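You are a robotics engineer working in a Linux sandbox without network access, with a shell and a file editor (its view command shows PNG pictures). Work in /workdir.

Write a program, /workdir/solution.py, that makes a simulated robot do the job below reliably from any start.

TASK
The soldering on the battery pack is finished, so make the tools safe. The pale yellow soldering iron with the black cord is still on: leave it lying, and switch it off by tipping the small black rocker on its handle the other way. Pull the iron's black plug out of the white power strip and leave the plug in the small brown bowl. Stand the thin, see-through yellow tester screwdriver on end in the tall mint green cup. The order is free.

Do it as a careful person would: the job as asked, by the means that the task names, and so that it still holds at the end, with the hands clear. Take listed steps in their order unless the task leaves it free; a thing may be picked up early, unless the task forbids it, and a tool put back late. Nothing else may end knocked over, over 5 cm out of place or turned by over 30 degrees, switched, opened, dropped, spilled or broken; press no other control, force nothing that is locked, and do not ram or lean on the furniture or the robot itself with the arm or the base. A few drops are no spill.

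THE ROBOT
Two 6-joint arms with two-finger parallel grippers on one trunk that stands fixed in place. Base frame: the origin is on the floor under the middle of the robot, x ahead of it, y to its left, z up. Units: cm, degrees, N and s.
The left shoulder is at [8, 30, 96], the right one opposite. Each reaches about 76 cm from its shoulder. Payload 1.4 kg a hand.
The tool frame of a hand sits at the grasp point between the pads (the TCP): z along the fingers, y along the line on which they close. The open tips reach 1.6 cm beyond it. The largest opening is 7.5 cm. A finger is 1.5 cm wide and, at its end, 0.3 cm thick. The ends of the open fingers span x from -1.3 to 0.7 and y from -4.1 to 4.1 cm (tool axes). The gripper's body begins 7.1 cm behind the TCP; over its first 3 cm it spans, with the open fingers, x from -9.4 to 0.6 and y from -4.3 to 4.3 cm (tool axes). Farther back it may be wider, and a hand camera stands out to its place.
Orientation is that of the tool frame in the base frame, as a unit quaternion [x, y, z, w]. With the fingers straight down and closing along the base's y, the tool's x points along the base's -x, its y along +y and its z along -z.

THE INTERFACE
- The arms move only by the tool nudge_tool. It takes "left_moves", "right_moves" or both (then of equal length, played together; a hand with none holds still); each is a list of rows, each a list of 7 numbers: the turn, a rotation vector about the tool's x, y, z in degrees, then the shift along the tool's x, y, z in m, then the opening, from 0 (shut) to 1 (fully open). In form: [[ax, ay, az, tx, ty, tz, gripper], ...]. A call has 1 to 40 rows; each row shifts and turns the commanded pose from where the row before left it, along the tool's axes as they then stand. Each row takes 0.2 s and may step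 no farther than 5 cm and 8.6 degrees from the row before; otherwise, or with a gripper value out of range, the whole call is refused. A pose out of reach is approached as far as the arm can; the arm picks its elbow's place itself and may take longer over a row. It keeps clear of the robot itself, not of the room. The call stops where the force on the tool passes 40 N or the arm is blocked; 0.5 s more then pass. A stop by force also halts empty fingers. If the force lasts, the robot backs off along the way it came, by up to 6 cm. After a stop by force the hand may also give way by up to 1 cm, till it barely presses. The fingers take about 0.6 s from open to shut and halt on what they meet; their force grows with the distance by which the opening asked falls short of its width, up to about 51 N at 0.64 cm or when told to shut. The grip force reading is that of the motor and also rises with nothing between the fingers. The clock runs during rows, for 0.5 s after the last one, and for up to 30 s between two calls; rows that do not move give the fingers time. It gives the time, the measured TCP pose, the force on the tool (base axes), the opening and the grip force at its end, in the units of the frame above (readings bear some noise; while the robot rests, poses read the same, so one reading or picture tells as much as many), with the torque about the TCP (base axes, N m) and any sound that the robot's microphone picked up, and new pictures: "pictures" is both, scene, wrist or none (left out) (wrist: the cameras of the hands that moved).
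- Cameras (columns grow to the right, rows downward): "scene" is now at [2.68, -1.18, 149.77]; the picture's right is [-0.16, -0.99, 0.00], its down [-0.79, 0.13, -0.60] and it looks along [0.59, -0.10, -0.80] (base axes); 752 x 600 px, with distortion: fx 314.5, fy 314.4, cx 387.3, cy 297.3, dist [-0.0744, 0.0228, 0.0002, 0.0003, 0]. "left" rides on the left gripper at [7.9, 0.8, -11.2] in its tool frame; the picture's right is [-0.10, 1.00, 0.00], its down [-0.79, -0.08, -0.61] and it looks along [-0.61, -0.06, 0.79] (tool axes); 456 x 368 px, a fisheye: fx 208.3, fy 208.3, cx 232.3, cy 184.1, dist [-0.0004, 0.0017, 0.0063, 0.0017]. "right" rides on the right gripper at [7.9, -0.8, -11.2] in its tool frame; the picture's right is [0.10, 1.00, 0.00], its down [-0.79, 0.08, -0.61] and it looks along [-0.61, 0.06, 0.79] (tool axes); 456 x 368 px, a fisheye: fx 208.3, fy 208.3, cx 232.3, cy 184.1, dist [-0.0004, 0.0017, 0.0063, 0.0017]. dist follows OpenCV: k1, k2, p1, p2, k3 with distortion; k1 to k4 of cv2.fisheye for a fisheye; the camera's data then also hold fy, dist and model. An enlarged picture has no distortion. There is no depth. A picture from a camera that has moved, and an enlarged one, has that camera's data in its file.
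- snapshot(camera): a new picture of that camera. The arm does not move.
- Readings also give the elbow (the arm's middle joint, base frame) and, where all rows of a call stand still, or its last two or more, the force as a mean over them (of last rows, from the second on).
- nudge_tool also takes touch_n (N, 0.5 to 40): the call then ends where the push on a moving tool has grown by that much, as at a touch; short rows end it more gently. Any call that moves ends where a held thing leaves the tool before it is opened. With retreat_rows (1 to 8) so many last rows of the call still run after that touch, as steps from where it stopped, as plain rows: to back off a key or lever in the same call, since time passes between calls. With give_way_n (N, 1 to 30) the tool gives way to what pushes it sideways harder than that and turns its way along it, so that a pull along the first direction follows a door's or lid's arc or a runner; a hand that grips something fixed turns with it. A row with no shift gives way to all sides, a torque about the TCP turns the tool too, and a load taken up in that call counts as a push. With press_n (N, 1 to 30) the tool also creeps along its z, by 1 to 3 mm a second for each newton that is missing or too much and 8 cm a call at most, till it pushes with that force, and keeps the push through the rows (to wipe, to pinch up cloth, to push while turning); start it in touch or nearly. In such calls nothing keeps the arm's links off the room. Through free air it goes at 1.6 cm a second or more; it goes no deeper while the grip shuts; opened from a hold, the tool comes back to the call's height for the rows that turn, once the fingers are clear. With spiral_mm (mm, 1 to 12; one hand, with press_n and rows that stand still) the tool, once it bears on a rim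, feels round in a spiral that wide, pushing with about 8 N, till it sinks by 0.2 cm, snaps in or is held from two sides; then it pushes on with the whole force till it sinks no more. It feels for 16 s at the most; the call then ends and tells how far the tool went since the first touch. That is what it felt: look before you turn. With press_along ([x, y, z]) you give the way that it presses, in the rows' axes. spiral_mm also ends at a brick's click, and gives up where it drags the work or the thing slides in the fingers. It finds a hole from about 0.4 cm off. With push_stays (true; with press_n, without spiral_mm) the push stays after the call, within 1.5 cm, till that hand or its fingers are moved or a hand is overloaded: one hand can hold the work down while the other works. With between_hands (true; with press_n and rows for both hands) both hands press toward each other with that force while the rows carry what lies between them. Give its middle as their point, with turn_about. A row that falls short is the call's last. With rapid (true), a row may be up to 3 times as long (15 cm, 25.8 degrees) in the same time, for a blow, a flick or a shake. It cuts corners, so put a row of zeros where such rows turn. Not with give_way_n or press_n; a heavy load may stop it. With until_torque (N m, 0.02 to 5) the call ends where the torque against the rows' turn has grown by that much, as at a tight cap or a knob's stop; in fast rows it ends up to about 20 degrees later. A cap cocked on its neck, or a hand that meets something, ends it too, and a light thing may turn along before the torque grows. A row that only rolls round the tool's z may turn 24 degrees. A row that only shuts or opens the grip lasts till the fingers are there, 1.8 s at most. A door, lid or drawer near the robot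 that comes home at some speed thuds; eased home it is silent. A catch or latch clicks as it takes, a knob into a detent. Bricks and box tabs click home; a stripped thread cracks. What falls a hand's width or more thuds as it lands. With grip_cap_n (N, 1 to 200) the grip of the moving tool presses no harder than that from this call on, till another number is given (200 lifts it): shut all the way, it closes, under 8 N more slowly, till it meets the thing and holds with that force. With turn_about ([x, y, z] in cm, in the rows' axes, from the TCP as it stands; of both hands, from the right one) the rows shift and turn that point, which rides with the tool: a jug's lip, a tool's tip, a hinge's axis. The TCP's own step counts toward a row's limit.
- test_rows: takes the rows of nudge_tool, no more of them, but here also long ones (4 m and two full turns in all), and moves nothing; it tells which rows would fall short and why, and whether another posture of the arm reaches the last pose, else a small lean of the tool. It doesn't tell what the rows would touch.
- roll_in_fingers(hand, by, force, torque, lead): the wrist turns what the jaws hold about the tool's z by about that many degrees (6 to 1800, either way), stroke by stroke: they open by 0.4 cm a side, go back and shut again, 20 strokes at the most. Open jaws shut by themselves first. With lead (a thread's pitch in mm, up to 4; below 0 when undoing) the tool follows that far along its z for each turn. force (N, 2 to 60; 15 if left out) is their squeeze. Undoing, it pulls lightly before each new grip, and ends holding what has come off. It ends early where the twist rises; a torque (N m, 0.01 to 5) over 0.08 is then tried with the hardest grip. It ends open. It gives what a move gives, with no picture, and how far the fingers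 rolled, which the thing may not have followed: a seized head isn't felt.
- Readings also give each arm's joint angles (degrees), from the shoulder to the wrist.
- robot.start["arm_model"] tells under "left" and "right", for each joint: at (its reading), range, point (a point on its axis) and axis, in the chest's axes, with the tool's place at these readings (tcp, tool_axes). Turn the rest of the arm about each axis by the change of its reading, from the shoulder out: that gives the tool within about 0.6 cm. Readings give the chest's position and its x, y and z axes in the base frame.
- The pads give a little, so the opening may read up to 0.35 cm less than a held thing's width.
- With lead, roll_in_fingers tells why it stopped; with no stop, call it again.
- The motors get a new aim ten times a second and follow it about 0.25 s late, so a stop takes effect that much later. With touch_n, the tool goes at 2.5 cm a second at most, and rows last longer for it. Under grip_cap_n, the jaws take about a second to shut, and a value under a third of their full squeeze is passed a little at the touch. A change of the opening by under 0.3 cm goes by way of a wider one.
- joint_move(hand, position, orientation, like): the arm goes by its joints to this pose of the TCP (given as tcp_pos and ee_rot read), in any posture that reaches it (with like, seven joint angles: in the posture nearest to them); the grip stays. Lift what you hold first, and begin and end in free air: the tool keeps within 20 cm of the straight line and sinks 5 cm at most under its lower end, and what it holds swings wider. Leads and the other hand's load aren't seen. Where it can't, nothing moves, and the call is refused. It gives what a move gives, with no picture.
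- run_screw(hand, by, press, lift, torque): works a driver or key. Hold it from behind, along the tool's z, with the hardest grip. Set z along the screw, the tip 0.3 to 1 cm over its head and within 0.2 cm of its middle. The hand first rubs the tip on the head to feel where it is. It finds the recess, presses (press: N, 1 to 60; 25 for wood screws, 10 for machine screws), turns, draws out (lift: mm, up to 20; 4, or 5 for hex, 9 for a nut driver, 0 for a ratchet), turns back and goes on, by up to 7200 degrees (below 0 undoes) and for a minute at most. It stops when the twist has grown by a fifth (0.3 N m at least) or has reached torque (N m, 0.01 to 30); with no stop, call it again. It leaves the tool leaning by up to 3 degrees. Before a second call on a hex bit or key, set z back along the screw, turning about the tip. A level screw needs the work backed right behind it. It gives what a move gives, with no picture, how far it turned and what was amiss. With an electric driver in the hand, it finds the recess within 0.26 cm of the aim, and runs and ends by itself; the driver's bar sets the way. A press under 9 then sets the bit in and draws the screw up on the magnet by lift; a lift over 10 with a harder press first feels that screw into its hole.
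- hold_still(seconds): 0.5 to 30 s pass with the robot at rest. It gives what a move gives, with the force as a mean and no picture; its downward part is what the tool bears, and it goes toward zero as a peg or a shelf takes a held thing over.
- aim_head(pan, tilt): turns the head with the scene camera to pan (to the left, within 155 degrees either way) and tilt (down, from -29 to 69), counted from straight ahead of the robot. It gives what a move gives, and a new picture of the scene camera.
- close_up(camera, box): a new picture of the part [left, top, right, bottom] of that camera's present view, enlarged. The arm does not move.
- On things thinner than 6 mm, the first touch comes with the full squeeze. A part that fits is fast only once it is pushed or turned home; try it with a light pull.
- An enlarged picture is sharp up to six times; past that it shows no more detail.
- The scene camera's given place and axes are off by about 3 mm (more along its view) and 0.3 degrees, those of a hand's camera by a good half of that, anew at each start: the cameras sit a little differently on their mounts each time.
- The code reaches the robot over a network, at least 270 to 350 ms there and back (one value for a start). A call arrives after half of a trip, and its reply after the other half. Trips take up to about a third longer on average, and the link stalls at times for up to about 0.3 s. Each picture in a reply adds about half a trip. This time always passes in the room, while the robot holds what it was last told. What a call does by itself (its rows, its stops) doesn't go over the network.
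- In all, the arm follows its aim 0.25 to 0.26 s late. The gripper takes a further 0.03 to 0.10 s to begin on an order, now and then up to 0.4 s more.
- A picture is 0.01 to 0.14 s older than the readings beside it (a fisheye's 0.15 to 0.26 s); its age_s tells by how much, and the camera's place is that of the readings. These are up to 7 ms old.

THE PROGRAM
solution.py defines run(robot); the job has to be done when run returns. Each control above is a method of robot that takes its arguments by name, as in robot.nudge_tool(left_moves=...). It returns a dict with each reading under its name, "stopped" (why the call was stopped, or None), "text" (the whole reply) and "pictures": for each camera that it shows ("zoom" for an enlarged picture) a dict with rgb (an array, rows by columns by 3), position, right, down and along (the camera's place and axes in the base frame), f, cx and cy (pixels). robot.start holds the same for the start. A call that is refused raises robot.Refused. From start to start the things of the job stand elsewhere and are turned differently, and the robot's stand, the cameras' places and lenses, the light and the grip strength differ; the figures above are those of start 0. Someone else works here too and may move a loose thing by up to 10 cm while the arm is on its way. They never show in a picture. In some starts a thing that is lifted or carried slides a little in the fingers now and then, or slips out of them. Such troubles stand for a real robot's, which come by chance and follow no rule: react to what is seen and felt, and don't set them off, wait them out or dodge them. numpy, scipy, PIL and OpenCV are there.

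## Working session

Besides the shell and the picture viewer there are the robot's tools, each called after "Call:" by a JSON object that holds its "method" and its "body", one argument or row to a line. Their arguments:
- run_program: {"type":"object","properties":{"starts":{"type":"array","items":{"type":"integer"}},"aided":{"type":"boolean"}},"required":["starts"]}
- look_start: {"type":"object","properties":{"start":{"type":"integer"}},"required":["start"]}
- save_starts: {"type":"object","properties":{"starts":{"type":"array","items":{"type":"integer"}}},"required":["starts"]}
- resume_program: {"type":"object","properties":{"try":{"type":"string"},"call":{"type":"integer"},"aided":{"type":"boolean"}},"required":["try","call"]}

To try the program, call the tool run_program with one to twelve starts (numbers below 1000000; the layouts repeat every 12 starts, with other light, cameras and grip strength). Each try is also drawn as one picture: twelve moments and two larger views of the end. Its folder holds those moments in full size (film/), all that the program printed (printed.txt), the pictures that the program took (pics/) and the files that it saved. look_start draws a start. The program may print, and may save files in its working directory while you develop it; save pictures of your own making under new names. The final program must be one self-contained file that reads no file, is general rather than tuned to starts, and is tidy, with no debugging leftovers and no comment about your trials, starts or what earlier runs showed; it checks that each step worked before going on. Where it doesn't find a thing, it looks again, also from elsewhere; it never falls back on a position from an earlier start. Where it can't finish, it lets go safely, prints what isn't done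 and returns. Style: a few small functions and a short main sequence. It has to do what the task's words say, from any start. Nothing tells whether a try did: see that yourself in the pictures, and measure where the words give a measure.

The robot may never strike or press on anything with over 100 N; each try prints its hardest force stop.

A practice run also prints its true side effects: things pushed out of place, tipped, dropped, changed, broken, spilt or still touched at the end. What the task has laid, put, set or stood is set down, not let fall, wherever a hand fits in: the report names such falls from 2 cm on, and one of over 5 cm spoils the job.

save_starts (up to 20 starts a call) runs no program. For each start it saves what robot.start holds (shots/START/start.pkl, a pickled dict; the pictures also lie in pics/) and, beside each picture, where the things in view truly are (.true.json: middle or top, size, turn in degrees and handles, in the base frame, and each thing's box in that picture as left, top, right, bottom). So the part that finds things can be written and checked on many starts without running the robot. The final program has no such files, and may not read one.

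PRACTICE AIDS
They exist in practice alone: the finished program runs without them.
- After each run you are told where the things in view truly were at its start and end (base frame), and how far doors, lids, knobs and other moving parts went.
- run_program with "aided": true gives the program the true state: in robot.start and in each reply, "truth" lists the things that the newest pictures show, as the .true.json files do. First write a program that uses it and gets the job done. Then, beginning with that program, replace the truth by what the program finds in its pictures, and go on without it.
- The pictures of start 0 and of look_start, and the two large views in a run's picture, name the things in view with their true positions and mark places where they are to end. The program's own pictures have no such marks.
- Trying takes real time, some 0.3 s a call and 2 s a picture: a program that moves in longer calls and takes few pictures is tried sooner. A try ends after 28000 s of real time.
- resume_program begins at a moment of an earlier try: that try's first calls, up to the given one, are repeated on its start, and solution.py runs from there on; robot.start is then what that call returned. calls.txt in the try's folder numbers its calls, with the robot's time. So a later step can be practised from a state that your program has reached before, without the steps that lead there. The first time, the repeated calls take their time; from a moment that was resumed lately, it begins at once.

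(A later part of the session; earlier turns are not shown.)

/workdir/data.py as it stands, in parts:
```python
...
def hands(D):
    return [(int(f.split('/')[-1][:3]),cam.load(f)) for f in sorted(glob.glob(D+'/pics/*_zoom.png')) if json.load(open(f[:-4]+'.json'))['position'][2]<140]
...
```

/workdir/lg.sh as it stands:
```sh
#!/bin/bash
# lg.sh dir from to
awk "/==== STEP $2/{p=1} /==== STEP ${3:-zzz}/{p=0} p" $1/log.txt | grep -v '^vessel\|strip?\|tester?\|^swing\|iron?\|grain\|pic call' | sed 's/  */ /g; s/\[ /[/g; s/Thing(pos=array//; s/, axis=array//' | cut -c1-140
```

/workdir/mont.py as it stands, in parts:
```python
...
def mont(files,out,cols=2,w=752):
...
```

Call:
{"method": "run_program", "body": {
  "starts": [6117,6112,198,219,220,222,231,232,234,225,226,223]
}}

```text
start 6117: the program ran to its end; ended at 83 s after 42 calls; force stops 0; side effects: none; picture: runs/036_start6117/film.png
truly, at the start (base frame, cm): iron switch middle [40.5, -6.4, 77.3], turned to 12.0 degrees (shut -12.0, open 12.0); iron plug middle [74.5, -40.5, 79.6], turned -90.0 degrees; brown scrap bowl middle [58.7, -32.1, 76.4], turned 178.0 degrees; neon mains tester middle [51.3, 9.4, 75.7], turned -81.0 degrees; mint pen cup middle [63.6, -7.8, 79.6], turned -137.0 degrees; yellow balance wire middle [37.8, 19.0, 79.5]; white balance wire middle [37.2, 16.5, 79.7]; red power lead middle [32.5, 16.2, 79.0]; tweezers leg middle [38.7, 28.7, 75.4], turned to -0.0 degrees (shut 0.0, open 5.0); steel tweezers middle [38.7, 30.1, 75.4], turned -69.0 degrees; grey power lead middle [45.9, 24.1, 77.9]; bare battery pack middle [39.7, 17.4, 77.3], turned -106.0 degrees; work lamp head middle [61.2, 29.3, 91.9], turned to -0.0 degrees (shut -35.0, open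 35.0); solder wire middle [51.3, 24.2, 78.0]; soldering iron middle [42.8, -1.7, 76.0], turned -118.0 degrees; battery case lid middle [50.2, 32.2, 76.5], turned 88.0 degrees
truly, at the end (base frame, cm): iron switch middle [40.5, -6.4, 77.3], turned to 12.0 degrees (shut -12.0, open 12.0); iron plug middle [59.2, -32.3, 76.6], turned -152.0 degrees; brown scrap bowl middle [58.7, -32.1, 76.4], turned 178.0 degrees; neon mains tester middle [51.3, 9.4, 75.7], turned -81.0 degrees; mint pen cup middle [63.6, -7.8, 79.6], turned -137.0 degrees; black spare knob middle [46.6, 51.6, 78.5], turned to -0.0 degrees (shut -135.0, open 135.0); grey spare knob middle [46.6, 49.0, 78.5], turned to -0.0 degrees (shut -135.0, open 135.0); bulb-limited socket middle [51.2, 54.7, 80.5], turned -88.0 degrees; direct socket middle [51.4, 48.2, 80.5], turned -88.0 degrees; test bulb middle [57.1, 55.4, 87.6], turned -88.0 degrees; mains test box middle [53.4, 52.2, 79.6], turned -88.0 degrees; finished battery pack middle [45.0, -52.0, 78.6], turned -80.0 degrees; tweezers leg middle [38.7, 28.7, 75.4], turned to -0.0 degrees (shut 0.0, open 5.0); steel tweezers middle [38.7, 30.1, 75.4], turned -69.0 degrees; glue gun cord middle [49.8, 35.2, 75.1]; glue gun plug middle [53.4, 38.7, 75.8], turned -98.0 degrees
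truly, parts that move: iron switch turns from -12 (shut) to 12 (open) degrees: 12 at the start, 12 to 12 on the way, 12 at the end; tweezers leg turns from 0 (shut) to 5 (open) degrees: -0 at the start, -0 to -0 on the way, -0 at the end; work lamp head turns from -35 (shut) to 35 (open) degrees: -0 at the start, -0 to -0 on the way, -0 at the end; grey spare knob turns from -135 (shut) to 135 (open) degrees: -0 at the start, -0 to -0 on the way, -0 at the end; black spare knob turns from -135 (shut) to 135 (open) degrees: -0 at the start, -0 to -0 on the way, -0 at the end; power strip switch turns from -12 (shut) to 12 (open) degrees: 12 at the start, 12 to 12 on the way, 12 at the end
Not done: switching the iron off
Done: leaving its plug in the bowl
Not done: standing the tester in the cup

start 6112: the program ran to its end; ended at 79 s after 40 calls; force stops 0; side effects: none; picture: runs/036_start6112/film.png
truly, at the start (base frame, cm): iron switch middle [35.5, -1.4, 77.3], turned to 12.0 degrees (shut -12.0, open 12.0); iron plug middle [69.5, -35.5, 79.6], turned -90.0 degrees; brown scrap bowl middle [67.6, -21.4, 76.4], turned 12.0 degrees; neon mains tester middle [46.3, 14.4, 75.7], turned -81.0 degrees; mint pen cup middle [56.2, -2.5, 79.6], turned 158.0 degrees; yellow balance wire middle [32.8, 24.0, 79.5]; white balance wire middle [32.2, 21.5, 79.7]; red power lead middle [27.5, 21.2, 79.0]; grey power lead middle [40.9, 29.1, 77.9]; bare battery pack middle [34.7, 22.4, 77.3], turned -106.0 degrees; tweezers leg middle [33.7, 33.7, 75.4], turned to -0.0 degrees (shut 0.0, open 5.0); work lamp head middle [56.2, 34.3, 91.9], turned to -0.0 degrees (shut -35.0, open 35.0); steel tweezers middle [33.7, 35.1, 75.4], turned -69.0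 degrees; solder wire middle [46.3, 29.2, 78.0]; pink wire offcut middle [42.1, 30.0, 75.1]; solder spool middle [47.5, 29.0, 76.3], turned -90.0 degrees
truly, at the end (base frame, cm): iron switch middle [35.5, -1.4, 77.3], turned to 12.0 degrees (shut -12.0, open 12.0); iron plug middle [68.5, -21.5, 76.9], turned -52.0 degrees; brown scrap bowl middle [67.6, -21.4, 76.4], turned 12.0 degrees; neon mains tester middle [46.3, 14.4, 75.7], turned -81.0 degrees; mint pen cup middle [56.2, -2.5, 79.6], turned 158.0 degrees; grey spare knob middle [41.6, 54.0, 78.5], turned to -0.0 degrees (shut -135.0, open 135.0); black spare knob middle [41.6, 56.6, 78.5], turned to -0.0 degrees (shut -135.0, open 135.0); direct socket middle [46.4, 53.2, 80.5], turned -88.0 degrees; test bulb middle [52.1, 60.4, 87.6], turned -88.0 degrees; bulb-limited socket middle [46.2, 59.7, 80.5], turned -88.0 degrees; steel tweezers middle [33.7, 35.1, 75.4], turned -69.0 degrees; tweezers leg middle [33.7, 33.7, 75.4], turned to -0.0 degrees (shut 0.0, open 5.0); mains test box middle [48.4, 57.2, 79.6], turned -88.0 degrees; glue gun cord middle [44.8, 40.2, 75.1]; glue gun plug middle [48.4, 43.7, 75.8], turned -98.0 degrees; finished battery pack middle [40.0, -47.0, 78.6], turned -80.0 degrees
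truly, parts that move: iron switch turns from -12 (shut) to 12 (open) degrees: 12 at the start, 12 to 12 on the way, 12 at the end; tweezers leg turns from 0 (shut) to 5 (open) degrees: -0 at the start, -0 to -0 on the way, -0 at the end; work lamp head turns from -35 (shut) to 35 (open) degrees: -0 at the start, -0 to -0 on the way, -0 at the end; grey spare knob turns from -135 (shut) to 135 (open) degrees: -0 at the start, -0 to -0 on the way, -0 at the end; black spare knob turns from -135 (shut) to 135 (open) degrees: -0 at the start, -0 to -0 on the way, -0 at the end; power strip switch turns from -12 (shut) to 12 (open) degrees: 12 at the start, 12 to 12 on the way, 12 at the end; glue gun trigger turns from 0 (shut) to 20 (open) degrees: -0 at the start, -0 to -0 on the way, -0 at the end
Not done: switching the iron off
Done: leaving its plug in the bowl
Not done: standing the tester in the cup

start 198: the program ran to its end; ended at 77 s after 40 calls; force stops 0; side effects: none; picture: runs/036_start198/film.png
truly, at the start (base frame, cm): iron switch middle [40.5, -11.4, 77.3], turned to 12.0 degrees (shut -12.0, open 12.0); iron plug middle [74.5, -45.5, 79.6], turned -90.0 degrees; brown scrap bowl middle [74.0, -36.5, 76.4], turned 86.0 degrees; neon mains tester middle [53.3, 5.5, 75.7], turned -84.0 degrees; mint pen cup middle [61.6, -22.5, 79.6], turned 85.0 degrees; tweezers leg middle [38.7, 23.7, 75.4], turned to -0.0 degrees (shut 0.0, open 5.0); steel tweezers middle [38.7, 25.1, 75.4], turned -69.0 degrees; white balance wire middle [37.2, 11.5, 79.7]; red power lead middle [32.5, 11.2, 79.0]; grey power lead middle [45.9, 19.1, 77.9]; bare battery pack middle [39.7, 12.4, 77.3], turned -106.0 degrees; grey spare knob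 middle [46.6, 44.0, 78.5], turned to -0.0 degrees (shut -135.0, open 135.0); work lamp head middle [61.2, 24.3, 91.9], turned to -0.0 degrees (shut -35.0, open 35.0); direct socket middle [51.4, 43.2, 80.5], turned -88.0 degrees; black spare knob middle [46.6, 46.6, 78.5], turned to -0.0 degrees (shut -135.0, open 135.0); battery case lid middle [50.2, 27.2, 76.5], turned 88.0 degrees
truly, at the end (base frame, cm): iron switch middle [40.4, -11.4, 77.3], turned to 12.0 degrees (shut -12.0, open 12.0); iron plug middle [74.3, -37.7, 77.0], turned -66.0 degrees; brown scrap bowl middle [74.0, -36.5, 76.4], turned 86.0 degrees; neon mains tester middle [53.3, 5.5, 75.7], turned -84.0 degrees; mint pen cup middle [61.6, -22.5, 79.6], turned 85.0 degrees; black spare knob middle [46.6, 46.6, 78.5], turned to -0.0 degrees (shut -135.0, open 135.0); grey spare knob middle [46.6, 44.0, 78.5], turned to -0.0 degrees (shut -135.0, open 135.0); bulb-limited socket middle [51.2, 49.7, 80.5], turned -88.0 degrees; test bulb middle [57.1, 50.4, 87.6], turned -88.0 degrees; direct socket middle [51.4, 43.2, 80.5], turned -88.0 degrees; finished battery pack middle [45.0, -57.0, 78.6], turned -80.0 degrees; mains test box middle [53.4, 47.2, 79.6], turned -88.0 degrees; red half case middle [45.0, -47.8, 76.0], turned -87.0 degrees; finished battery pack middle [48.0, -70.0, 78.6], turned -104.0 degrees; tweezers leg middle [38.7, 23.7, 75.4], turned to -0.0 degrees (shut 0.0, open 5.0); steel tweezers middle [38.7, 25.1, 75.4], turned -69.0 degrees
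truly, parts that move: iron switch turns from -12 (shut) to 12 (open) degrees: 12 at the start, 12 to 12 on the way, 12 at the end; tweezers leg turns from 0 (shut) to 5 (open) degrees: -0 at the start, -0 to -0 on the way, -0 at the end; grey spare knob turns from -135 (shut) to 135 (open) degrees: -0 at the start, -0 to -0 on the way, -0 at the end; work lamp head turns from -35 (shut) to 35 (open) degrees: -0 at the start, -0 to -0 on the way, -0 at the end; black spare knob turns from -135 (shut) to 135 (open) degrees: -0 at the start, -0 to -0 on the way, -0 at the end; power strip switch turns from -12 (shut) to 12 (open) degrees: 12 at the start, 12 to 12 on the way, 12 at the end; glue gun trigger turns from 0 (shut) to 20 (open) degrees: -0 at the start, -0 to -0 on the way, -0 at the end
Not done: switching the iron off
Done: leaving its plug in the bowl
Not done: standing the tester in the cup

start 219: the program ran to its end; ended at 80 s after 39 calls; force stops 0; side effects: none; picture: runs/036_start219/film.png
truly, at the start (base frame, cm): iron switch middle [35.5, -6.4, 77.3], turned to 12.0 degrees (shut -12.0, open 12.0); iron plug middle [69.5, -40.5, 79.6], turned -90.0 degrees; brown scrap bowl middle [69.2, -29.9, 76.4], turned -33.0 degrees; neon mains tester middle [46.3, 9.4, 75.7], turned -81.0 degrees; mint pen cup middle [54.5, -17.6, 79.6], turned -63.0 degrees; yellow balance wire middle [32.8, 19.0, 79.5]; white balance wire middle [32.2, 16.5, 79.7]; work lamp head middle [56.2, 29.3, 91.9], turned to -0.0 degrees (shut -35.0, open 35.0); grey power lead middle [40.9, 24.1, 77.9]; tweezers leg middle [33.7, 28.7, 75.4], turned to -0.0 degrees (shut 0.0, open 5.0); steel tweezers middle [33.7, 30.1, 75.4], turned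 -69.0 degrees; red power lead middle [27.5, 16.2, 79.0]; bare battery pack middle [34.7, 17.4, 77.3], turned -106.0 degrees; solder wire middle [46.3, 24.2, 78.0]; pink wire offcut middle [42.1, 25.0, 75.1]; battery case lid middle [45.2, 32.2, 76.5], turned 88.0 degrees
truly, at the end (base frame, cm): iron switch middle [35.4, -6.4, 77.3], turned to 12.0 degrees (shut -12.0, open 12.0); iron plug middle [69.2, -28.6, 77.0], turned -90.0 degrees; brown scrap bowl middle [69.2, -29.9, 76.4], turned -33.0 degrees; neon mains tester middle [46.3, 9.4, 75.7], turned -81.0 degrees; mint pen cup middle [54.5, -17.6, 79.6], turned -63.0 degrees; black spare knob middle [41.6, 51.6, 78.5], turned to -0.0 degrees (shut -135.0, open 135.0); grey spare knob middle [41.6, 49.0, 78.5], turned to -0.0 degrees (shut -135.0, open 135.0); test bulb middle [52.1, 55.4, 87.6], turned -88.0 degrees; direct socket middle [46.4, 48.2, 80.5], turned -88.0 degrees; bulb-limited socket middle [46.2, 54.7, 80.5], turned -88.0 degrees; mains test box middle [48.4, 52.2, 79.6], turned -88.0 degrees; steel tweezers middle [33.7, 30.1, 75.4], turned -69.0 degrees; tweezers leg middle [33.7, 28.7, 75.4], turned to -0.0 degrees (shut 0.0, open 5.0); glue gun cord middle [44.8, 35.2, 75.1]; glue gun plug middle [48.4, 38.7, 75.8], turned -98.0 degrees; finished battery pack middle [40.0, -52.0, 78.6], turned -80.0 degrees
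truly, parts that move: iron switch turns from -12 (shut) to 12 (open) degrees: 12 at the start, 12 to 12 on the way, 12 at the end; work lamp head turns from -35 (shut) to 35 (open) degrees: -0 at the start, -0 to -0 on the way, -0 at the end; tweezers leg turns from 0 (shut) to 5 (open) degrees: -0 at the start, -0 to -0 on the way, -0 at the end; black spare knob turns from -135 (shut) to 135 (open) degrees: -0 at the start, -0 to -0 on the way, -0 at the end; grey spare knob turns from -135 (shut) to 135 (open) degrees: -0 at the start, -0 to -0 on the way, -0 at the end; power strip switch turns from -12 (shut) to 12 (open) degrees: 12 at the start, 12 to 12 on the way, 12 at the end; glue gun trigger turns from 0 (shut) to 20 (open) degrees: -0 at the start, -0 to -0 on the way, -0 at the end
Not done: switching the iron off
Done: leaving its plug in the bowl
Not done: standing the tester in the cup

start 220: the program ran to its end; ended at 115 s after 62 calls; force stops 0; side effects: none; picture: runs/036_start220/film.png
truly, at the start (base frame, cm): iron switch middle [35.5, -1.4, 77.3], turned to 12.0 degrees (shut -12.0, open 12.0); iron plug middle [69.5, -35.5, 79.6], turned -90.0 degrees; brown scrap bowl middle [67.6, -21.4, 76.4], turned 12.0 degrees; neon mains tester middle [46.3, 14.4, 75.7], turned -81.0 degrees; mint pen cup middle [56.2, -2.5, 79.6], turned 158.0 degrees; yellow balance wire middle [32.8, 24.0, 79.5]; white balance wire middle [32.2, 21.5, 79.7]; red power lead middle [27.5, 21.2, 79.0]; grey power lead middle [40.9, 29.1, 77.9]; bare battery pack middle [34.7, 22.4, 77.3], turned -106.0 degrees; tweezers leg middle [33.7, 33.7, 75.4], turned to -0.0 degrees (shut 0.0, open 5.0); work lamp head middle [56.2,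 34.3, 91.9], turned to -0.0 degrees (shut -35.0, open 35.0); steel tweezers middle [33.7, 35.1, 75.4], turned -69.0 degrees; solder wire middle [46.3, 29.2, 78.0]; pink wire offcut middle [42.1, 30.0, 75.1]; solder spool middle [47.5, 29.0, 76.3], turned -90.0 degrees
truly, at the end (base frame, cm): iron switch middle [35.5, -1.4, 77.3], turned to 12.0 degrees (shut -12.0, open 12.0); iron plug middle [69.9, -21.0, 78.2], turned -89.0 degrees; brown scrap bowl middle [67.6, -21.4, 76.4], turned 12.0 degrees; neon mains tester middle [46.3, 14.4, 75.7], turned -81.0 degrees; mint pen cup middle [56.2, -2.5, 79.6], turned 158.0 degrees; grey spare knob middle [41.6, 54.0, 78.5], turned to -0.0 degrees (shut -135.0, open 135.0); black spare knob middle [41.6, 56.6, 78.5], turned to -0.0 degrees (shut -135.0, open 135.0); direct socket middle [46.4, 53.2, 80.5], turned -88.0 degrees; test bulb middle [52.1, 60.4, 87.6], turned -88.0 degrees; bulb-limited socket middle [46.2, 59.7, 80.5], turned -88.0 degrees; steel tweezers middle [33.7, 35.1, 75.4], turned -69.0 degrees; tweezers leg middle [33.7, 33.7, 75.4], turned to -0.0 degrees (shut 0.0, open 5.0); mains test box middle [48.4, 57.2, 79.6], turned -88.0 degrees; glue gun cord middle [44.8, 40.2, 75.1]; glue gun plug middle [48.4, 43.7, 75.8], turned -98.0 degrees; work lamp head middle [56.2, 34.3, 91.9], turned to -0.0 degrees (shut -35.0, open 35.0)
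truly, parts that move: iron switch turns from -12 (shut) to 12 (open) degrees: 12 at the start, 12 to 12 on the way, 12 at the end; tweezers leg turns from 0 (shut) to 5 (open) degrees: -0 at the start, -0 to -0 on the way, -0 at the end; work lamp head turns from -35 (shut) to 35 (open) degrees: -0 at the start, -0 to -0 on the way, -0 at the end; grey spare knob turns from -135 (shut) to 135 (open) degrees: -0 at the start, -0 to -0 on the way, -0 at the end; black spare knob turns from -135 (shut) to 135 (open) degrees: -0 at the start, -0 to -0 on the way, -0 at the end; power strip switch turns from -12 (shut) to 12 (open) degrees: 12 at the start, 12 to 12 on the way, 12 at the end; glue gun trigger turns from 0 (shut) to 20 (open) degrees: -0 at the start, -0 to -0 on the way, -0 at the end
unplug: there is no safe way for the hand
unplug: there is no safe way for the hand
unplug: there is no safe way for the hand
unplug: there is no safe way for the hand
Not done: switching the iron off
Not done: leaving its plug in the bowl
Not done: standing the tester in the cup

start 222: the program ran to its end; ended at 76 s after 38 calls; force stops 0; side effects: none; picture: runs/036_start222/film.png
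truly, at the start (base frame, cm): iron switch middle [40.5, -11.4, 77.3], turned to 12.0 degrees (shut -12.0, open 12.0); iron plug middle [74.5, -45.5, 79.6], turned -90.0 degrees; brown scrap bowl middle [74.0, -36.5, 76.4], turned 86.0 degrees; neon mains tester middle [53.3, 5.5, 75.7], turned -84.0 degrees; mint pen cup middle [61.6, -22.5, 79.6], turned 85.0 degrees; yellow balance wire middle [37.8, 14.0, 79.5]; tweezers leg middle [38.7, 23.7, 75.4], turned to -0.0 degrees (shut 0.0, open 5.0); steel tweezers middle [38.7, 25.1, 75.4], turned -69.0 degrees; white balance wire middle [37.2, 11.5, 79.7]; red power lead middle [32.5, 11.2, 79.0]; grey power lead middle [45.9, 19.1, 77.9]; soldering iron middle [42.8, -6.7, 76.0], turned -118.0 degrees; bare battery pack middle [39.7, 12.4, 77.3], turned -106.0 degrees; grey spare knob middle [46.6, 44.0, 78.5], turned to -0.0 degrees (shut -135.0, open 135.0); work lamp head middle [61.2, 24.3, 91.9], turned to -0.0 degrees (shut -35.0, open 35.0); direct socket middle [51.4, 43.2, 80.5], turned -88.0 degrees
truly, at the end (base frame, cm): iron switch middle [40.4, -11.4, 77.3], turned to 12.0 degrees (shut -12.0, open 12.0); iron plug middle [74.5, -37.5, 77.0], turned -72.0 degrees; brown scrap bowl middle [74.0, -36.5, 76.4], turned 85.0 degrees; neon mains tester middle [53.3, 5.5, 75.7], turned -84.0 degrees; mint pen cup middle [61.6, -22.5, 79.6], turned 85.0 degrees; black spare knob middle [46.6, 46.6, 78.5], turned to -0.0 degrees (shut -135.0, open 135.0); grey spare knob middle [46.6, 44.0, 78.5], turned to -0.0 degrees (shut -135.0, open 135.0); bulb-limited socket middle [51.2, 49.7, 80.5], turned -88.0 degrees; test bulb middle [57.1, 50.4, 87.6], turned -88.0 degrees; direct socket middle [51.4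, 43.2, 80.5], turned -88.0 degrees; finished battery pack middle [45.0, -57.0, 78.6], turned -80.0 degrees; mains test box middle [53.4, 47.2, 79.6], turned -88.0 degrees; red half case middle [45.0, -47.8, 76.0], turned -87.0 degrees; finished battery pack middle [48.0, -70.0, 78.6], turned -104.0 degrees; tweezers leg middle [38.7, 23.7, 75.4], turned to -0.0 degrees (shut 0.0, open 5.0); steel tweezers middle [38.7, 25.1, 75.4], turned -69.0 degrees
truly, parts that move: iron switch turns from -12 (shut) to 12 (open) degrees: 12 at the start, 12 to 12 on the way, 12 at the end; tweezers leg turns from 0 (shut) to 5 (open) degrees: -0 at the start, -0 to -0 on the way, -0 at the end; grey spare knob turns from -135 (shut) to 135 (open) degrees: -0 at the start, -0 to -0 on the way, -0 at the end; work lamp head turns from -35 (shut) to 35 (open) degrees: -0 at the start, -0 to -0 on the way, -0 at the end; black spare knob turns from -135 (shut) to 135 (open) degrees: -0 at the start, -0 to -0 on the way, -0 at the end; power strip switch turns from -12 (shut) to 12 (open) degrees: 12 at the start, 12 to 12 on the way, 12 at the end; glue gun trigger turns from 0 (shut) to 20 (open) degrees: -0 at the start, -0 to -0 on the way, -0 at the end
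Not done: switching the iron off
Done: leaving its plug in the bowl
Not done: standing the tester in the cup

start 231: the program ran to its end; ended at 85 s after 43 calls; force stops 0; side effects: none; picture: runs/036_start231/film.png
truly, at the start (base frame, cm): iron switch middle [35.5, -6.4, 77.3], turned to 12.0 degrees (shut -12.0, open 12.0); iron plug middle [69.5, -40.5, 79.6], turned -90.0 degrees; brown scrap bowl middle [69.2, -29.9, 76.4], turned -33.0 degrees; neon mains tester middle [46.3, 9.4, 75.7], turned -81.0 degrees; mint pen cup middle [54.5, -17.6, 79.6], turned -63.0 degrees; yellow balance wire middle [32.8, 19.0, 79.5]; white balance wire middle [32.2, 16.5, 79.7]; work lamp head middle [56.2, 29.3, 91.9], turned to -0.0 degrees (shut -35.0, open 35.0); grey power lead middle [40.9, 24.1, 77.9]; tweezers leg middle [33.7, 28.7, 75.4], turned to -0.0 degrees (shut 0.0, open 5.0); red power lead middle [27.5, 16.2, 79.0]; steel tweezers middle [33.7, 30.1, 75.4], turned -69.0 degrees; bare battery pack middle [34.7, 17.4, 77.3], turned -106.0 degrees; solder wire middle [46.3, 24.2, 78.0]; pink wire offcut middle [42.1, 25.0, 75.1]; battery case lid middle [45.2, 32.2, 76.5], turned 88.0 degrees
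truly, at the end (base frame, cm): iron switch middle [35.5, -6.4, 77.3], turned to 12.0 degrees (shut -12.0, open 12.0); iron plug middle [69.1, -32.0, 77.0], turned -85.0 degrees; brown scrap bowl middle [67.8, -31.0, 76.4], turned -35.0 degrees; neon mains tester middle [46.3, 9.4, 75.7], turned -81.0 degrees; mint pen cup middle [54.5, -17.6, 79.6], turned -63.0 degrees; black spare knob middle [41.6, 51.6, 78.5], turned to -0.0 degrees (shut -135.0, open 135.0); grey spare knob middle [41.6, 49.0, 78.5], turned to -0.0 degrees (shut -135.0, open 135.0); test bulb middle [52.1, 55.4, 87.6], turned -88.0 degrees; direct socket middle [46.4, 48.2, 80.5], turned -88.0 degrees; bulb-limited socket middle [46.2, 54.7, 80.5], turned -88.0 degrees; mains test box middle [48.4, 52.2, 79.6], turned -88.0 degrees; steel tweezers middle [33.7, 30.1, 75.4], turned -69.0 degrees; tweezers leg middle [33.7, 28.7, 75.4], turned to -0.0 degrees (shut 0.0, open 5.0); glue gun cord middle [44.8, 35.2, 75.1]; glue gun plug middle [48.4, 38.7, 75.8], turned -98.0 degrees; finished battery pack middle [40.0, -52.0, 78.6], turned -80.0 degrees
truly, parts that move: iron switch turns from -12 (shut) to 12 (open) degrees: 12 at the start, 12 to 12 on the way, 12 at the end; work lamp head turns from -35 (shut) to 35 (open) degrees: -0 at the start, -0 to -0 on the way, -0 at the end; tweezers leg turns from 0 (shut) to 5 (open) degrees: -0 at the start, -0 to -0 on the way, -0 at the end; black spare knob turns from -135 (shut) to 135 (open) degrees: -0 at the start, -0 to -0 on the way, -0 at the end; grey spare knob turns from -135 (shut) to 135 (open) degrees: -0 at the start, -0 to -0 on the way, -0 at the end; power strip switch turns from -12 (shut) to 12 (open) degrees: 12 at the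 start, 12 to 12 on the way, 12 at the end; glue gun trigger turns from 0 (shut) to 20 (open) degrees: -0 at the start, -0 to -0 on the way, -0 at the end
Not done: switching the iron off
Done: leaving its plug in the bowl
Not done: standing the tester in the cup

start 232: the program ran to its end; ended at 81 s after 40 calls; force stops 0; side effects: none; picture: runs/036_start232/film.png
truly, at the start (base frame, cm): iron switch middle [35.5, -1.4, 77.3], turned to 12.0 degrees (shut -12.0, open 12.0); iron plug middle [69.5, -35.5, 79.6], turned -90.0 degrees; brown scrap bowl middle [67.6, -21.4, 76.4], turned 12.0 degrees; neon mains tester middle [46.3, 14.4, 75.7], turned -81.0 degrees; mint pen cup middle [56.2, -2.5, 79.6], turned 158.0 degrees; yellow balance wire middle [32.8, 24.0, 79.5]; white balance wire middle [32.2, 21.5, 79.7]; red power lead middle [27.5, 21.2, 79.0]; grey power lead middle [40.9, 29.1, 77.9]; bare battery pack middle [34.7, 22.4, 77.3], turned -106.0 degrees; tweezers leg middle [33.7, 33.7, 75.4], turned to -0.0 degrees (shut 0.0, open 5.0); work lamp head middle [56.2, 34.3, 91.9], turned to -0.0 degrees (shut -35.0, open 35.0); steel tweezers middle [33.7, 35.1, 75.4], turned -69.0 degrees; solder wire middle [46.3, 29.2, 78.0]; pink wire offcut middle [42.1, 30.0, 75.1]; solder spool middle [47.5, 29.0, 76.3], turned -90.0 degrees
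truly, at the end (base frame, cm): iron switch middle [35.5, -1.4, 77.3], turned to 12.0 degrees (shut -12.0, open 12.0); iron plug middle [68.3, -21.9, 76.9], turned -69.0 degrees; brown scrap bowl middle [67.6, -21.4, 76.4], turned 12.0 degrees; neon mains tester middle [46.3, 14.4, 75.7], turned -81.0 degrees; mint pen cup middle [56.2, -2.5, 79.6], turned 158.0 degrees; grey spare knob middle [41.6, 54.0, 78.5], turned to -0.0 degrees (shut -135.0, open 135.0); black spare knob middle [41.6, 56.6, 78.5], turned to -0.0 degrees (shut -135.0, open 135.0); direct socket middle [46.4, 53.2, 80.5], turned -88.0 degrees; test bulb middle [52.1, 60.4, 87.6], turned -88.0 degrees; bulb-limited socket middle [46.2, 59.7, 80.5], turned -88.0 degrees; steel tweezers middle [33.7, 35.1, 75.4], turned -69.0 degrees; tweezers leg middle [33.7, 33.7, 75.4], turned to -0.0 degrees (shut 0.0, open 5.0); mains test box middle [48.4, 57.2, 79.6], turned -88.0 degrees; glue gun cord middle [44.8, 40.2, 75.1]; glue gun plug middle [48.4, 43.7, 75.8], turned -98.0 degrees; battery case lid middle [45.2, 37.2, 76.5], turned 88.0 degrees
truly, parts that move: iron switch turns from -12 (shut) to 12 (open) degrees: 12 at the start, 12 to 12 on the way, 12 at the end; tweezers leg turns from 0 (shut) to 5 (open) degrees: -0 at the start, -0 to -0 on the way, -0 at the end; work lamp head turns from -35 (shut) to 35 (open) degrees: -0 at the start, -0 to -0 on the way, -0 at the end; grey spare knob turns from -135 (shut) to 135 (open) degrees: -0 at the start, -0 to -0 on the way, -0 at the end; black spare knob turns from -135 (shut) to 135 (open) degrees: -0 at the start, -0 to -0 on the way, -0 at the end; power strip switch turns from -12 (shut) to 12 (open) degrees: 12 at the start, 12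 to 12 on the way, 12 at the end; glue gun trigger turns from 0 (shut) to 20 (open) degrees: -0 at the start, -0 to -0 on the way, -0 at the end
Not done: switching the iron off
Done: leaving its plug in the bowl
Not done: standing the tester in the cup

start 234: the program ran to its end; ended at 75 s after 38 calls; force stops 0; side effects: none; picture: runs/036_start234/film.png
truly, at the start (base frame, cm): iron switch middle [40.5, -11.4, 77.3], turned to 12.0 degrees (shut -12.0, open 12.0); iron plug middle [74.5, -45.5, 79.6], turned -90.0 degrees; brown scrap bowl middle [74.0, -36.5, 76.4], turned 86.0 degrees; neon mains tester middle [53.3, 5.5, 75.7], turned -84.0 degrees; mint pen cup middle [61.6, -22.5, 79.6], turned 85.0 degrees; yellow balance wire middle [37.8, 14.0, 79.5]; tweezers leg middle [38.7, 23.7, 75.4], turned to -0.0 degrees (shut 0.0, open 5.0); steel tweezers middle [38.7, 25.1, 75.4], turned -69.0 degrees; white balance wire middle [37.2, 11.5, 79.7]; red power lead middle [32.5, 11.2, 79.0]; grey power lead middle [45.9, 19.1, 77.9]; bare battery pack middle [39.7, 12.4, 77.3], turned -106.0 degrees; work lamp head middle [61.2, 24.3, 91.9], turned to -0.0 degrees (shut -35.0, open 35.0); soldering iron middle [42.8, -6.7, 76.0], turned -118.0 degrees; direct socket middle [51.4, 43.2, 80.5], turned -88.0 degrees; black spare knob middle [46.6, 46.6, 78.5], turned to -0.0 degrees (shut -135.0, open 135.0)
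truly, at the end (base frame, cm): iron switch middle [40.4, -11.4, 77.3], turned to 12.0 degrees (shut -12.0, open 12.0); iron plug middle [73.8, -35.1, 77.0], turned -97.0 degrees; brown scrap bowl middle [74.0, -36.5, 76.4], turned 86.0 degrees; neon mains tester middle [53.3, 5.5, 75.7], turned -84.0 degrees; mint pen cup middle [61.6, -22.5, 79.6], turned 85.0 degrees; black spare knob middle [46.6, 46.6, 78.5], turned to -0.0 degrees (shut -135.0, open 135.0); grey spare knob middle [46.6, 44.0, 78.5], turned to -0.0 degrees (shut -135.0, open 135.0); bulb-limited socket middle [51.2, 49.7, 80.5], turned -88.0 degrees; test bulb middle [57.1, 50.4, 87.6], turned -88.0 degrees; direct socket middle [51.4, 43.2, 80.5], turned -88.0 degrees; finished battery pack middle [45.0, -57.0, 78.6], turned -80.0 degrees; mains test box middle [53.4, 47.2, 79.6], turned -88.0 degrees; red half case middle [45.0, -47.8, 76.0], turned -87.0 degrees; finished battery pack middle [48.0, -70.0, 78.6], turned -104.0 degrees; tweezers leg middle [38.7, 23.7, 75.4], turned to -0.0 degrees (shut 0.0, open 5.0); steel tweezers middle [38.7, 25.1, 75.4], turned -69.0 degrees
truly, parts that move: iron switch turns from -12 (shut) to 12 (open) degrees: 12 at the start, 12 to 12 on the way, 12 at the end; tweezers leg turns from 0 (shut) to 5 (open) degrees: -0 at the start, -0 to -0 on the way, -0 at the end; work lamp head turns from -35 (shut) to 35 (open) degrees: -0 at the start, -0 to -0 on the way, -0 at the end; black spare knob turns from -135 (shut) to 135 (open) degrees: -0 at the start, -0 to -0 on the way, -0 at the end; grey spare knob turns from -135 (shut) to 135 (open) degrees: -0 at the start, -0 to -0 on the way, -0 at the end; power strip switch turns from -12 (shut)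 to 12 (open) degrees: 12 at the start, 12 to 12 on the way, 12 at the end; glue gun trigger turns from 0 (shut) to 20 (open) degrees: -0 at the start, -0 to -0 on the way, -0 at the end
Not done: switching the iron off
Done: leaving its plug in the bowl
Not done: standing the tester in the cup

start 225: the program ran to its end; ended at 78 s after 40 calls; force stops 0; side effects: none; picture: runs/036_start225/film.png
truly, at the start (base frame, cm): iron switch middle [40.5, -6.4, 77.3], turned to 12.0 degrees (shut -12.0, open 12.0); iron plug middle [74.5, -40.5, 79.6], turned -90.0 degrees; brown scrap bowl middle [58.7, -32.1, 76.4], turned 178.0 degrees; neon mains tester middle [51.3, 9.4, 75.7], turned -81.0 degrees; mint pen cup middle [63.6, -7.8, 79.6], turned -137.0 degrees; white balance wire middle [37.2, 16.5, 79.7]; red power lead middle [32.5, 16.2, 79.0]; tweezers leg middle [38.7, 28.7, 75.4], turned to -0.0 degrees (shut 0.0, open 5.0); steel tweezers middle [38.7, 30.1, 75.4], turned -69.0 degrees; grey power lead middle [45.9, 24.1, 77.9]; bare battery pack middle [39.7, 17.4, 77.3], turned -106.0 degrees; work lamp head middle [61.2, 29.3, 91.9], turned to -0.0 degrees (shut -35.0, open 35.0); soldering iron middle [42.8, -1.7, 76.0], turned -118.0 degrees; solder wire middle [51.3, 24.2, 78.0]; battery case lid middle [50.2, 32.2, 76.5], turned 88.0 degrees; glue gun cord middle [49.8, 35.2, 75.1]
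truly, at the end (base frame, cm): iron switch middle [40.5, -6.4, 77.3], turned to 12.0 degrees (shut -12.0, open 12.0); iron plug middle [58.6, -31.8, 76.4], turned -153.0 degrees; brown scrap bowl middle [58.7, -32.1, 76.4], turned 178.0 degrees; neon mains tester middle [51.3, 9.4, 75.7], turned -81.0 degrees; mint pen cup middle [63.6, -7.8, 79.6], turned -137.0 degrees; black spare knob middle [46.6, 51.6, 78.5], turned to -0.0 degrees (shut -135.0, open 135.0); grey spare knob middle [46.6, 49.0, 78.5], turned to -0.0 degrees (shut -135.0, open 135.0); bulb-limited socket middle [51.2, 54.7, 80.5], turned -88.0 degrees; direct socket middle [51.4, 48.2, 80.5], turned -88.0 degrees; test bulb middle [57.1, 55.4, 87.6], turned -88.0 degrees; mains test box middle [53.4, 52.2, 79.6], turned -88.0 degrees; finished battery pack middle [45.0, -52.0, 78.6], turned -80.0 degrees; tweezers leg middle [38.7, 28.7, 75.4], turned to -0.0 degrees (shut 0.0, open 5.0); steel tweezers middle [38.7, 30.1, 75.4], turned -69.0 degrees; glue gun cord middle [49.8, 35.2, 75.1]; glue gun plug middle [53.4, 38.7, 75.8], turned -98.0 degrees
truly, parts that move: iron switch turns from -12 (shut) to 12 (open) degrees: 12 at the start, 12 to 12 on the way, 12 at the end; tweezers leg turns from 0 (shut) to 5 (open) degrees: -0 at the start, -0 to -0 on the way, -0 at the end; work lamp head turns from -35 (shut) to 35 (open) degrees: -0 at the start, -0 to -0 on the way, -0 at the end; grey spare knob turns from -135 (shut) to 135 (open) degrees: -0 at the start, -0 to -0 on the way, -0 at the end; black spare knob turns from -135 (shut) to 135 (open) degrees: -0 at the start, -0 to -0 on the way, -0 at the end; power strip switch turns from -12 (shut) to 12 (open) degrees: 12 at the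 start, 12 to 12 on the way, 12 at the end
Not done: switching the iron off
Done: leaving its plug in the bowl
Not done: standing the tester in the cup

start 226: the program ran to its end; ended at 76 s after 38 calls; force stops 0; side effects: none; picture: runs/036_start226/film.png
truly, at the start (base frame, cm): iron switch middle [35.5, -6.4, 77.3], turned to 12.0 degrees (shut -12.0, open 12.0); iron plug middle [69.5, -40.5, 79.6], turned -90.0 degrees; brown scrap bowl middle [64.9, -31.5, 76.4], turned -159.0 degrees; neon mains tester middle [47.8, 6.8, 75.7], turned -99.0 degrees; mint pen cup middle [57.1, -7.8, 79.6], turned -88.0 degrees; yellow balance wire middle [32.8, 19.0, 79.5]; white balance wire middle [32.2, 16.5, 79.7]; tweezers leg middle [33.7, 28.7, 75.4], turned to -0.0 degrees (shut 0.0, open 5.0); grey power lead middle [40.9, 24.1, 77.9]; red power lead middle [27.5, 16.2, 79.0]; steel tweezers middle [33.7, 30.1, 75.4], turned -69.0 degrees; work lamp head middle [56.2, 29.3, 91.9], turned to -0.0 degrees (shut -35.0, open 35.0); bare battery pack middle [34.7, 17.4, 77.3], turned -106.0 degrees; solder wire middle [46.3, 24.2, 78.0]; pink wire offcut middle [42.1, 25.0, 75.1]; battery case lid middle [45.2, 32.2, 76.5], turned 88.0 degrees
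truly, at the end (base frame, cm): iron switch middle [35.5, -6.4, 77.3], turned to 12.0 degrees (shut -12.0, open 12.0); iron plug middle [65.8, -31.1, 76.6], turned -145.0 degrees; brown scrap bowl middle [64.9, -31.5, 76.4], turned -159.0 degrees; neon mains tester middle [47.8, 6.8, 75.7], turned -99.0 degrees; mint pen cup middle [57.1, -7.8, 79.6], turned -88.0 degrees; black spare knob middle [41.6, 51.6, 78.5], turned to -0.0 degrees (shut -135.0, open 135.0); grey spare knob middle [41.6, 49.0, 78.5], turned to -0.0 degrees (shut -135.0, open 135.0); test bulb middle [52.1, 55.4, 87.6], turned -88.0 degrees; bulb-limited socket middle [46.2, 54.7, 80.5], turned -88.0 degrees; direct socket middle [46.4, 48.2, 80.5], turned -88.0 degrees; mains test box middle [48.4, 52.2, 79.6], turned -88.0 degrees; finished battery pack middle [40.0, -52.0, 78.6], turned -80.0 degrees; glue gun plug middle [48.4, 38.7, 75.8], turned -98.0 degrees; finished battery pack middle [43.0, -65.0, 78.6], turned -104.0 degrees; steel tweezers middle [33.7, 30.1, 75.4], turned -69.0 degrees; tweezers leg middle [33.7, 28.7, 75.4], turned to -0.0 degrees (shut 0.0, open 5.0)
truly, parts that move: iron switch turns from -12 (shut) to 12 (open) degrees: 12 at the start, 12 to 12 on the way, 12 at the end; tweezers leg turns from 0 (shut) to 5 (open) degrees: -0 at the start, -0 to -0 on the way, -0 at the end; work lamp head turns from -35 (shut) to 35 (open) degrees: -0 at the start, -0 to -0 on the way, -0 at the end; black spare knob turns from -135 (shut) to 135 (open) degrees: -0 at the start, -0 to -0 on the way, -0 at the end; grey spare knob turns from -135 (shut) to 135 (open) degrees: -0 at the start, -0 to -0 on the way, -0 at the end; power strip switch turns from -12 (shut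) to 12 (open) degrees: 12 at the start, 12 to 12 on the way, 12 at the end
Not done: switching the iron off
Done: leaving its plug in the bowl
Not done: standing the tester in the cup

start 223: the program ran to its end; ended at 82 s after 40 calls; force stops 0; side effects: none; picture: runs/036_start223/film.png
truly, at the start (base frame, cm): iron switch middle [40.5, -11.4, 77.3], turned to 12.0 degrees (shut -12.0, open 12.0); iron plug middle [74.5, -45.5, 79.6], turned -90.0 degrees; brown scrap bowl middle [63.7, -31.9, 76.4], turned -37.0 degrees; neon mains tester middle [51.3, 4.4, 75.7], turned -81.0 degrees; mint pen cup middle [59.7, -11.4, 79.6], turned 86.0 degrees; yellow balance wire middle [37.8, 14.0, 79.5]; tweezers leg middle [38.7, 23.7, 75.4], turned to -0.0 degrees (shut 0.0, open 5.0); steel tweezers middle [38.7, 25.1, 75.4], turned -69.0 degrees; white balance wire middle [37.2, 11.5, 79.7]; red power lead middle [32.5, 11.2, 79.0]; grey power lead middle [45.9, 19.1, 77.9]; soldering iron middle [42.8, -6.7, 76.0], turned -118.0 degrees; grey spare knob middle [46.6, 44.0, 78.5], turned to -0.0 degrees (shut -135.0, open 135.0); bare battery pack middle [39.7, 12.4, 77.3], turned -106.0 degrees; work lamp head middle [61.2, 24.3, 91.9], turned to -0.0 degrees (shut -35.0, open 35.0); direct socket middle [51.4, 43.2, 80.5], turned -88.0 degrees
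truly, at the end (base frame, cm): iron switch middle [40.4, -11.4, 77.3], turned to 12.0 degrees (shut -12.0, open 12.0); iron plug middle [63.7, -31.4, 76.6], turned -17.0 degrees; brown scrap bowl middle [63.7, -31.9, 76.4], turned -37.0 degrees; neon mains tester middle [51.3, 4.4, 75.7], turned -81.0 degrees; mint pen cup middle [59.7, -11.4, 79.6], turned 86.0 degrees; black spare knob middle [46.6, 46.6, 78.5], turned to -0.0 degrees (shut -135.0, open 135.0); grey spare knob middle [46.6, 44.0, 78.5], turned to -0.0 degrees (shut -135.0, open 135.0); bulb-limited socket middle [51.2, 49.7, 80.5], turned -88.0 degrees; test bulb middle [57.1, 50.4, 87.6], turned -88.0 degrees; direct socket middle [51.4, 43.2, 80.5], turned -88.0 degrees; finished battery pack middle [45.0, -57.0, 78.6], turned -80.0 degrees; mains test box middle [53.4, 47.2, 79.6], turned -88.0 degrees; red half case middle [45.0, -47.8, 76.0], turned -87.0 degrees; finished battery pack middle [48.0, -70.0, 78.6], turned -104.0 degrees; tweezers leg middle [38.7, 23.7, 75.4], turned to -0.0 degrees (shut 0.0, open 5.0); steel tweezers middle [38.7, 25.1, 75.4], turned -69.0 degrees
truly, parts that move: iron switch turns from -12 (shut) to 12 (open) degrees: 12 at the start, 12 to 12 on the way, 12 at the end; tweezers leg turns from 0 (shut) to 5 (open) degrees: -0 at the start, -0 to -0 on the way, -0 at the end; grey spare knob turns from -135 (shut) to 135 (open) degrees: -0 at the start, -0 to -0 on the way, -0 at the end; work lamp head turns from -35 (shut) to 35 (open) degrees: -0 at the start, -0 to -0 on the way, -0 at the end; black spare knob turns from -135 (shut) to 135 (open) degrees: -0 at the start, -0 to -0 on the way, -0 at the end; power strip switch turns from -12 (shut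) to 12 (open) degrees: 12 at the start, 12 to 12 on the way, 12 at the end; glue gun trigger turns from 0 (shut) to 20 (open) degrees: -0 at the start, -0 to -0 on the way, -0 at the end
Not done: switching the iron off
Done: leaving its plug in the bowl
Not done: standing the tester in the cup
```

```bash
cd /workdir && for s in 220 231 219; do echo == $s; ./lg.sh runs/036_start$s unplug | cut -c1-150 | awk '/pop/{p=1} p' | awk '/in bowl/{print; exit} {print}'; done; cat > t18.py <<'E'
import sys,data,mont,glob
out=[]
for D in sys.argv[1:]:
    H=[(n,p) for n,p in data.hands(D)]; f0=H[0][1]['f']
    c=[D+'/pics/%03d_zoom.png'%n for n,p in H]
    out+=c[-4:]
mont.mont(out,'pics/a.png',4,400)
E
python3 t18.py runs/036_start220 runs/036_start231 runs/036_start219
```

```text
== 220
 mv 50.1 r 30 [64.47 -21.8 93.67] F [-2. -0.4 0.3] w 0.54 heard: pop
look right True [-1.02 -0.09 -1.42 -2.75 3.45 1.21] tcp [65.89 -22.29 94.81]
RECHECK [66.35 -21.72 75. ]
held Rod(foot=array([4.68, 0. , 5.2 ])([0.67, 0. , 0.74]), length=7) Rod(foot=array([4.68, 0. , 5.2 ]), axis=array([0.67, 0. , 0.74]), lengt
 mv 53.4 r 5 [64.52 -21.82 90.27] F [3.9 1.1 1.6] w 0.54 
 mv 55.6 r 7 [65.54 -21.37 85.29] F [-5.7 -1.2 1.5] w 0.54 
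 mv 57.0 r 3 [66.18 -21.28 84.33] F [0.1 0.4 2.2] w 0.54 
 mv 58.6 r 4 [65.99 -21.41 82.29] F [-1.1 0.9 2.7] w 0.54 
 mv 61.1 r 5 [65.97 -21.45 82.22] F [-1.4 -0.7 3. ] w 3.43 
 mv 64.2 r 9 [65.52 -21.59 87.01] F [-1.8 0.3 -2.5] w 3.43 
 mv 68.7 r 16 [35.82 -24.42 103.48] F [3.2 0.8 0.8] w 3.43 
 mv 73.6 r 20 [15.43 -59.27 103.51] F [1.6 -1.9 1.7] w 3.43 
FOUND bowl [66.26 -21.6 75. ]
in bowl [(8.0448, 3.580600640657925)]
== 231
 mv 46.3 r 22 [69.92 -40.44 87.64] F [-2.4 0.1 -2.2] w 2.17 heard: pop
best right [69.52 -28.97 78.27] 25.3 49.35 [-4.96 71.3 35.74 31.45 -20.28 16.69] 1.51 0.28
 mv 49.8 r 12 [69.9 -31.43 86.93] F [-0.1 -0.2 0.8] w 2.17 
look right True [0.03 -0.58 0.9 1.44 -3.76 1.12] tcp [69.69 -30.97 86.02]
RECHECK [69.82 -29.73 75. ]
held Rod(foot=array([2.09, -0.02, 2.31])([0.74, 0. , 0.67]), length=5.7) Rod(foot=array([2.09, -0.02, 2.31]), axis=array([0.74, 0. , 0.67]),
 mv 52.5 r 2 [69.77 -31.19 85.97] F [-4.5 0.4 0.6] w 2.17 
 mv 54.8 r 7 [69.82 -28.86 82.35] F [10.3 -1.5 0.9] w 2.17 
 mv 56.7 r 5 [69.71 -28.87 79.81] F [0.1 0.6 3.2] w 2.17 
 mv 58.2 r 3 [69.93 -28.85 78.95] F [-8. 0.1 4.1] w 2.17 
 mv 59.5 r 2 [69.99 -28.94 78.97] F [-2. 0.5 3.3] w 2.17 
 mv 60.8 r 2 [69.99 -28.95 78.93] F [-5. -1.1 4.3] w 2.17 
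 mv 62.1 r 2 [69.96 -28.92 78.91] F [-0.3 0.3 4.8] w 2.17 
 mv 63.5 r 2 [69.99 -28.89 78.87] F [-6.3 -0.3 5.8] w 2.17 
 mv 66.2 r 5 [69.52 -29.02 77.57] F [-1.4 -0.6 3.7] w 3.34 
 mv 69.3 r 8 [66.78 -31.53 78.46] F [-6.9 2.5 -1.6] w 3.38 
 mv 72.9 r 10 [66.41 -31.31 87.18] F [-5.6 0.4 -1.2] w 3.38 
 mv 77.0 r 16 [36.95 -33.39 103.15] F [1.6 0.6 0.8] w 3.38 
 mv 81.2 r 16 [16.5 -59.75 103.09] F [0.5 3.2 -2. ] w 3.38 
FOUND bowl [68.54 -30.72 75. ]
in bowl [(13.0944, 1.4224482720497154)]
== 219
 mv 44.6 r 22 [68.93 -40.01 87.12] F [2.4 -1.2 -2. ] w 2.18 heard: pop
best right [68.83 -30.23 78.2 ] -5.3 49.35 [4.43 67.14 45.45 22.12 9.47 -31.15] 1.91 0.29
 mv 48.4 r 14 [68.54 -28.31 86.93] F [-0.3 0. 0.5] w 2.18 
look right True [-0.82 0.04 0.6 2.39 -2.9 1.49] tcp [69.55 -28.14 86.11]
RECHECK [69.02 -29.5 75. ]
held Rod(foot=array([2.03, -0.03, 2.3 ])([0.74, 0. , 0.67]), length=5.7) Rod(foot=array([2.03, -0.03, 2.3 ]), axis=array([0.74, 0. , 0.67]),
 mv 51.1 r 2 [68.32 -27.99 85.82] F [-5.7 -0.7 1.6] w 2.18 
 mv 53.4 r 7 [68.96 -29.85 82.12] F [-8.1 0.5 3.1] w 2.18 
 mv 55.2 r 4 [68.94 -30.18 79.53] F [-6.4 -0.4 2.4] w 2.18 
 mv 56.7 r 3 [68.87 -30.27 78.29] F [-10.4 0.2 3.1] w 2.18 
 mv 59.4 r 5 [68.85 -30.32 78.09] F [-1.6 0.1 1.3] w 3.38 
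 mv 62.4 r 8 [67.57 -27.97 81.99] F [11.5 0.7 -2.2] w 3.38 
 mv 65.4 r 7 [67.4 -28.16 86.78] F [7.8 0.3 -3.2] w 3.38 
 mv 69.6 r 16 [37.27 -28.54 103.02] F [2.3 0.5 0.4] w 3.38 
 mv 75.7 r 26 [15.96 -59.09 102.95] F [-0.6 2.6 -1.5] w 3.38 
FOUND bowl [69.06 -29.4 75. ]
in bowl [(10.7072, 1.1979752704378586)]
```

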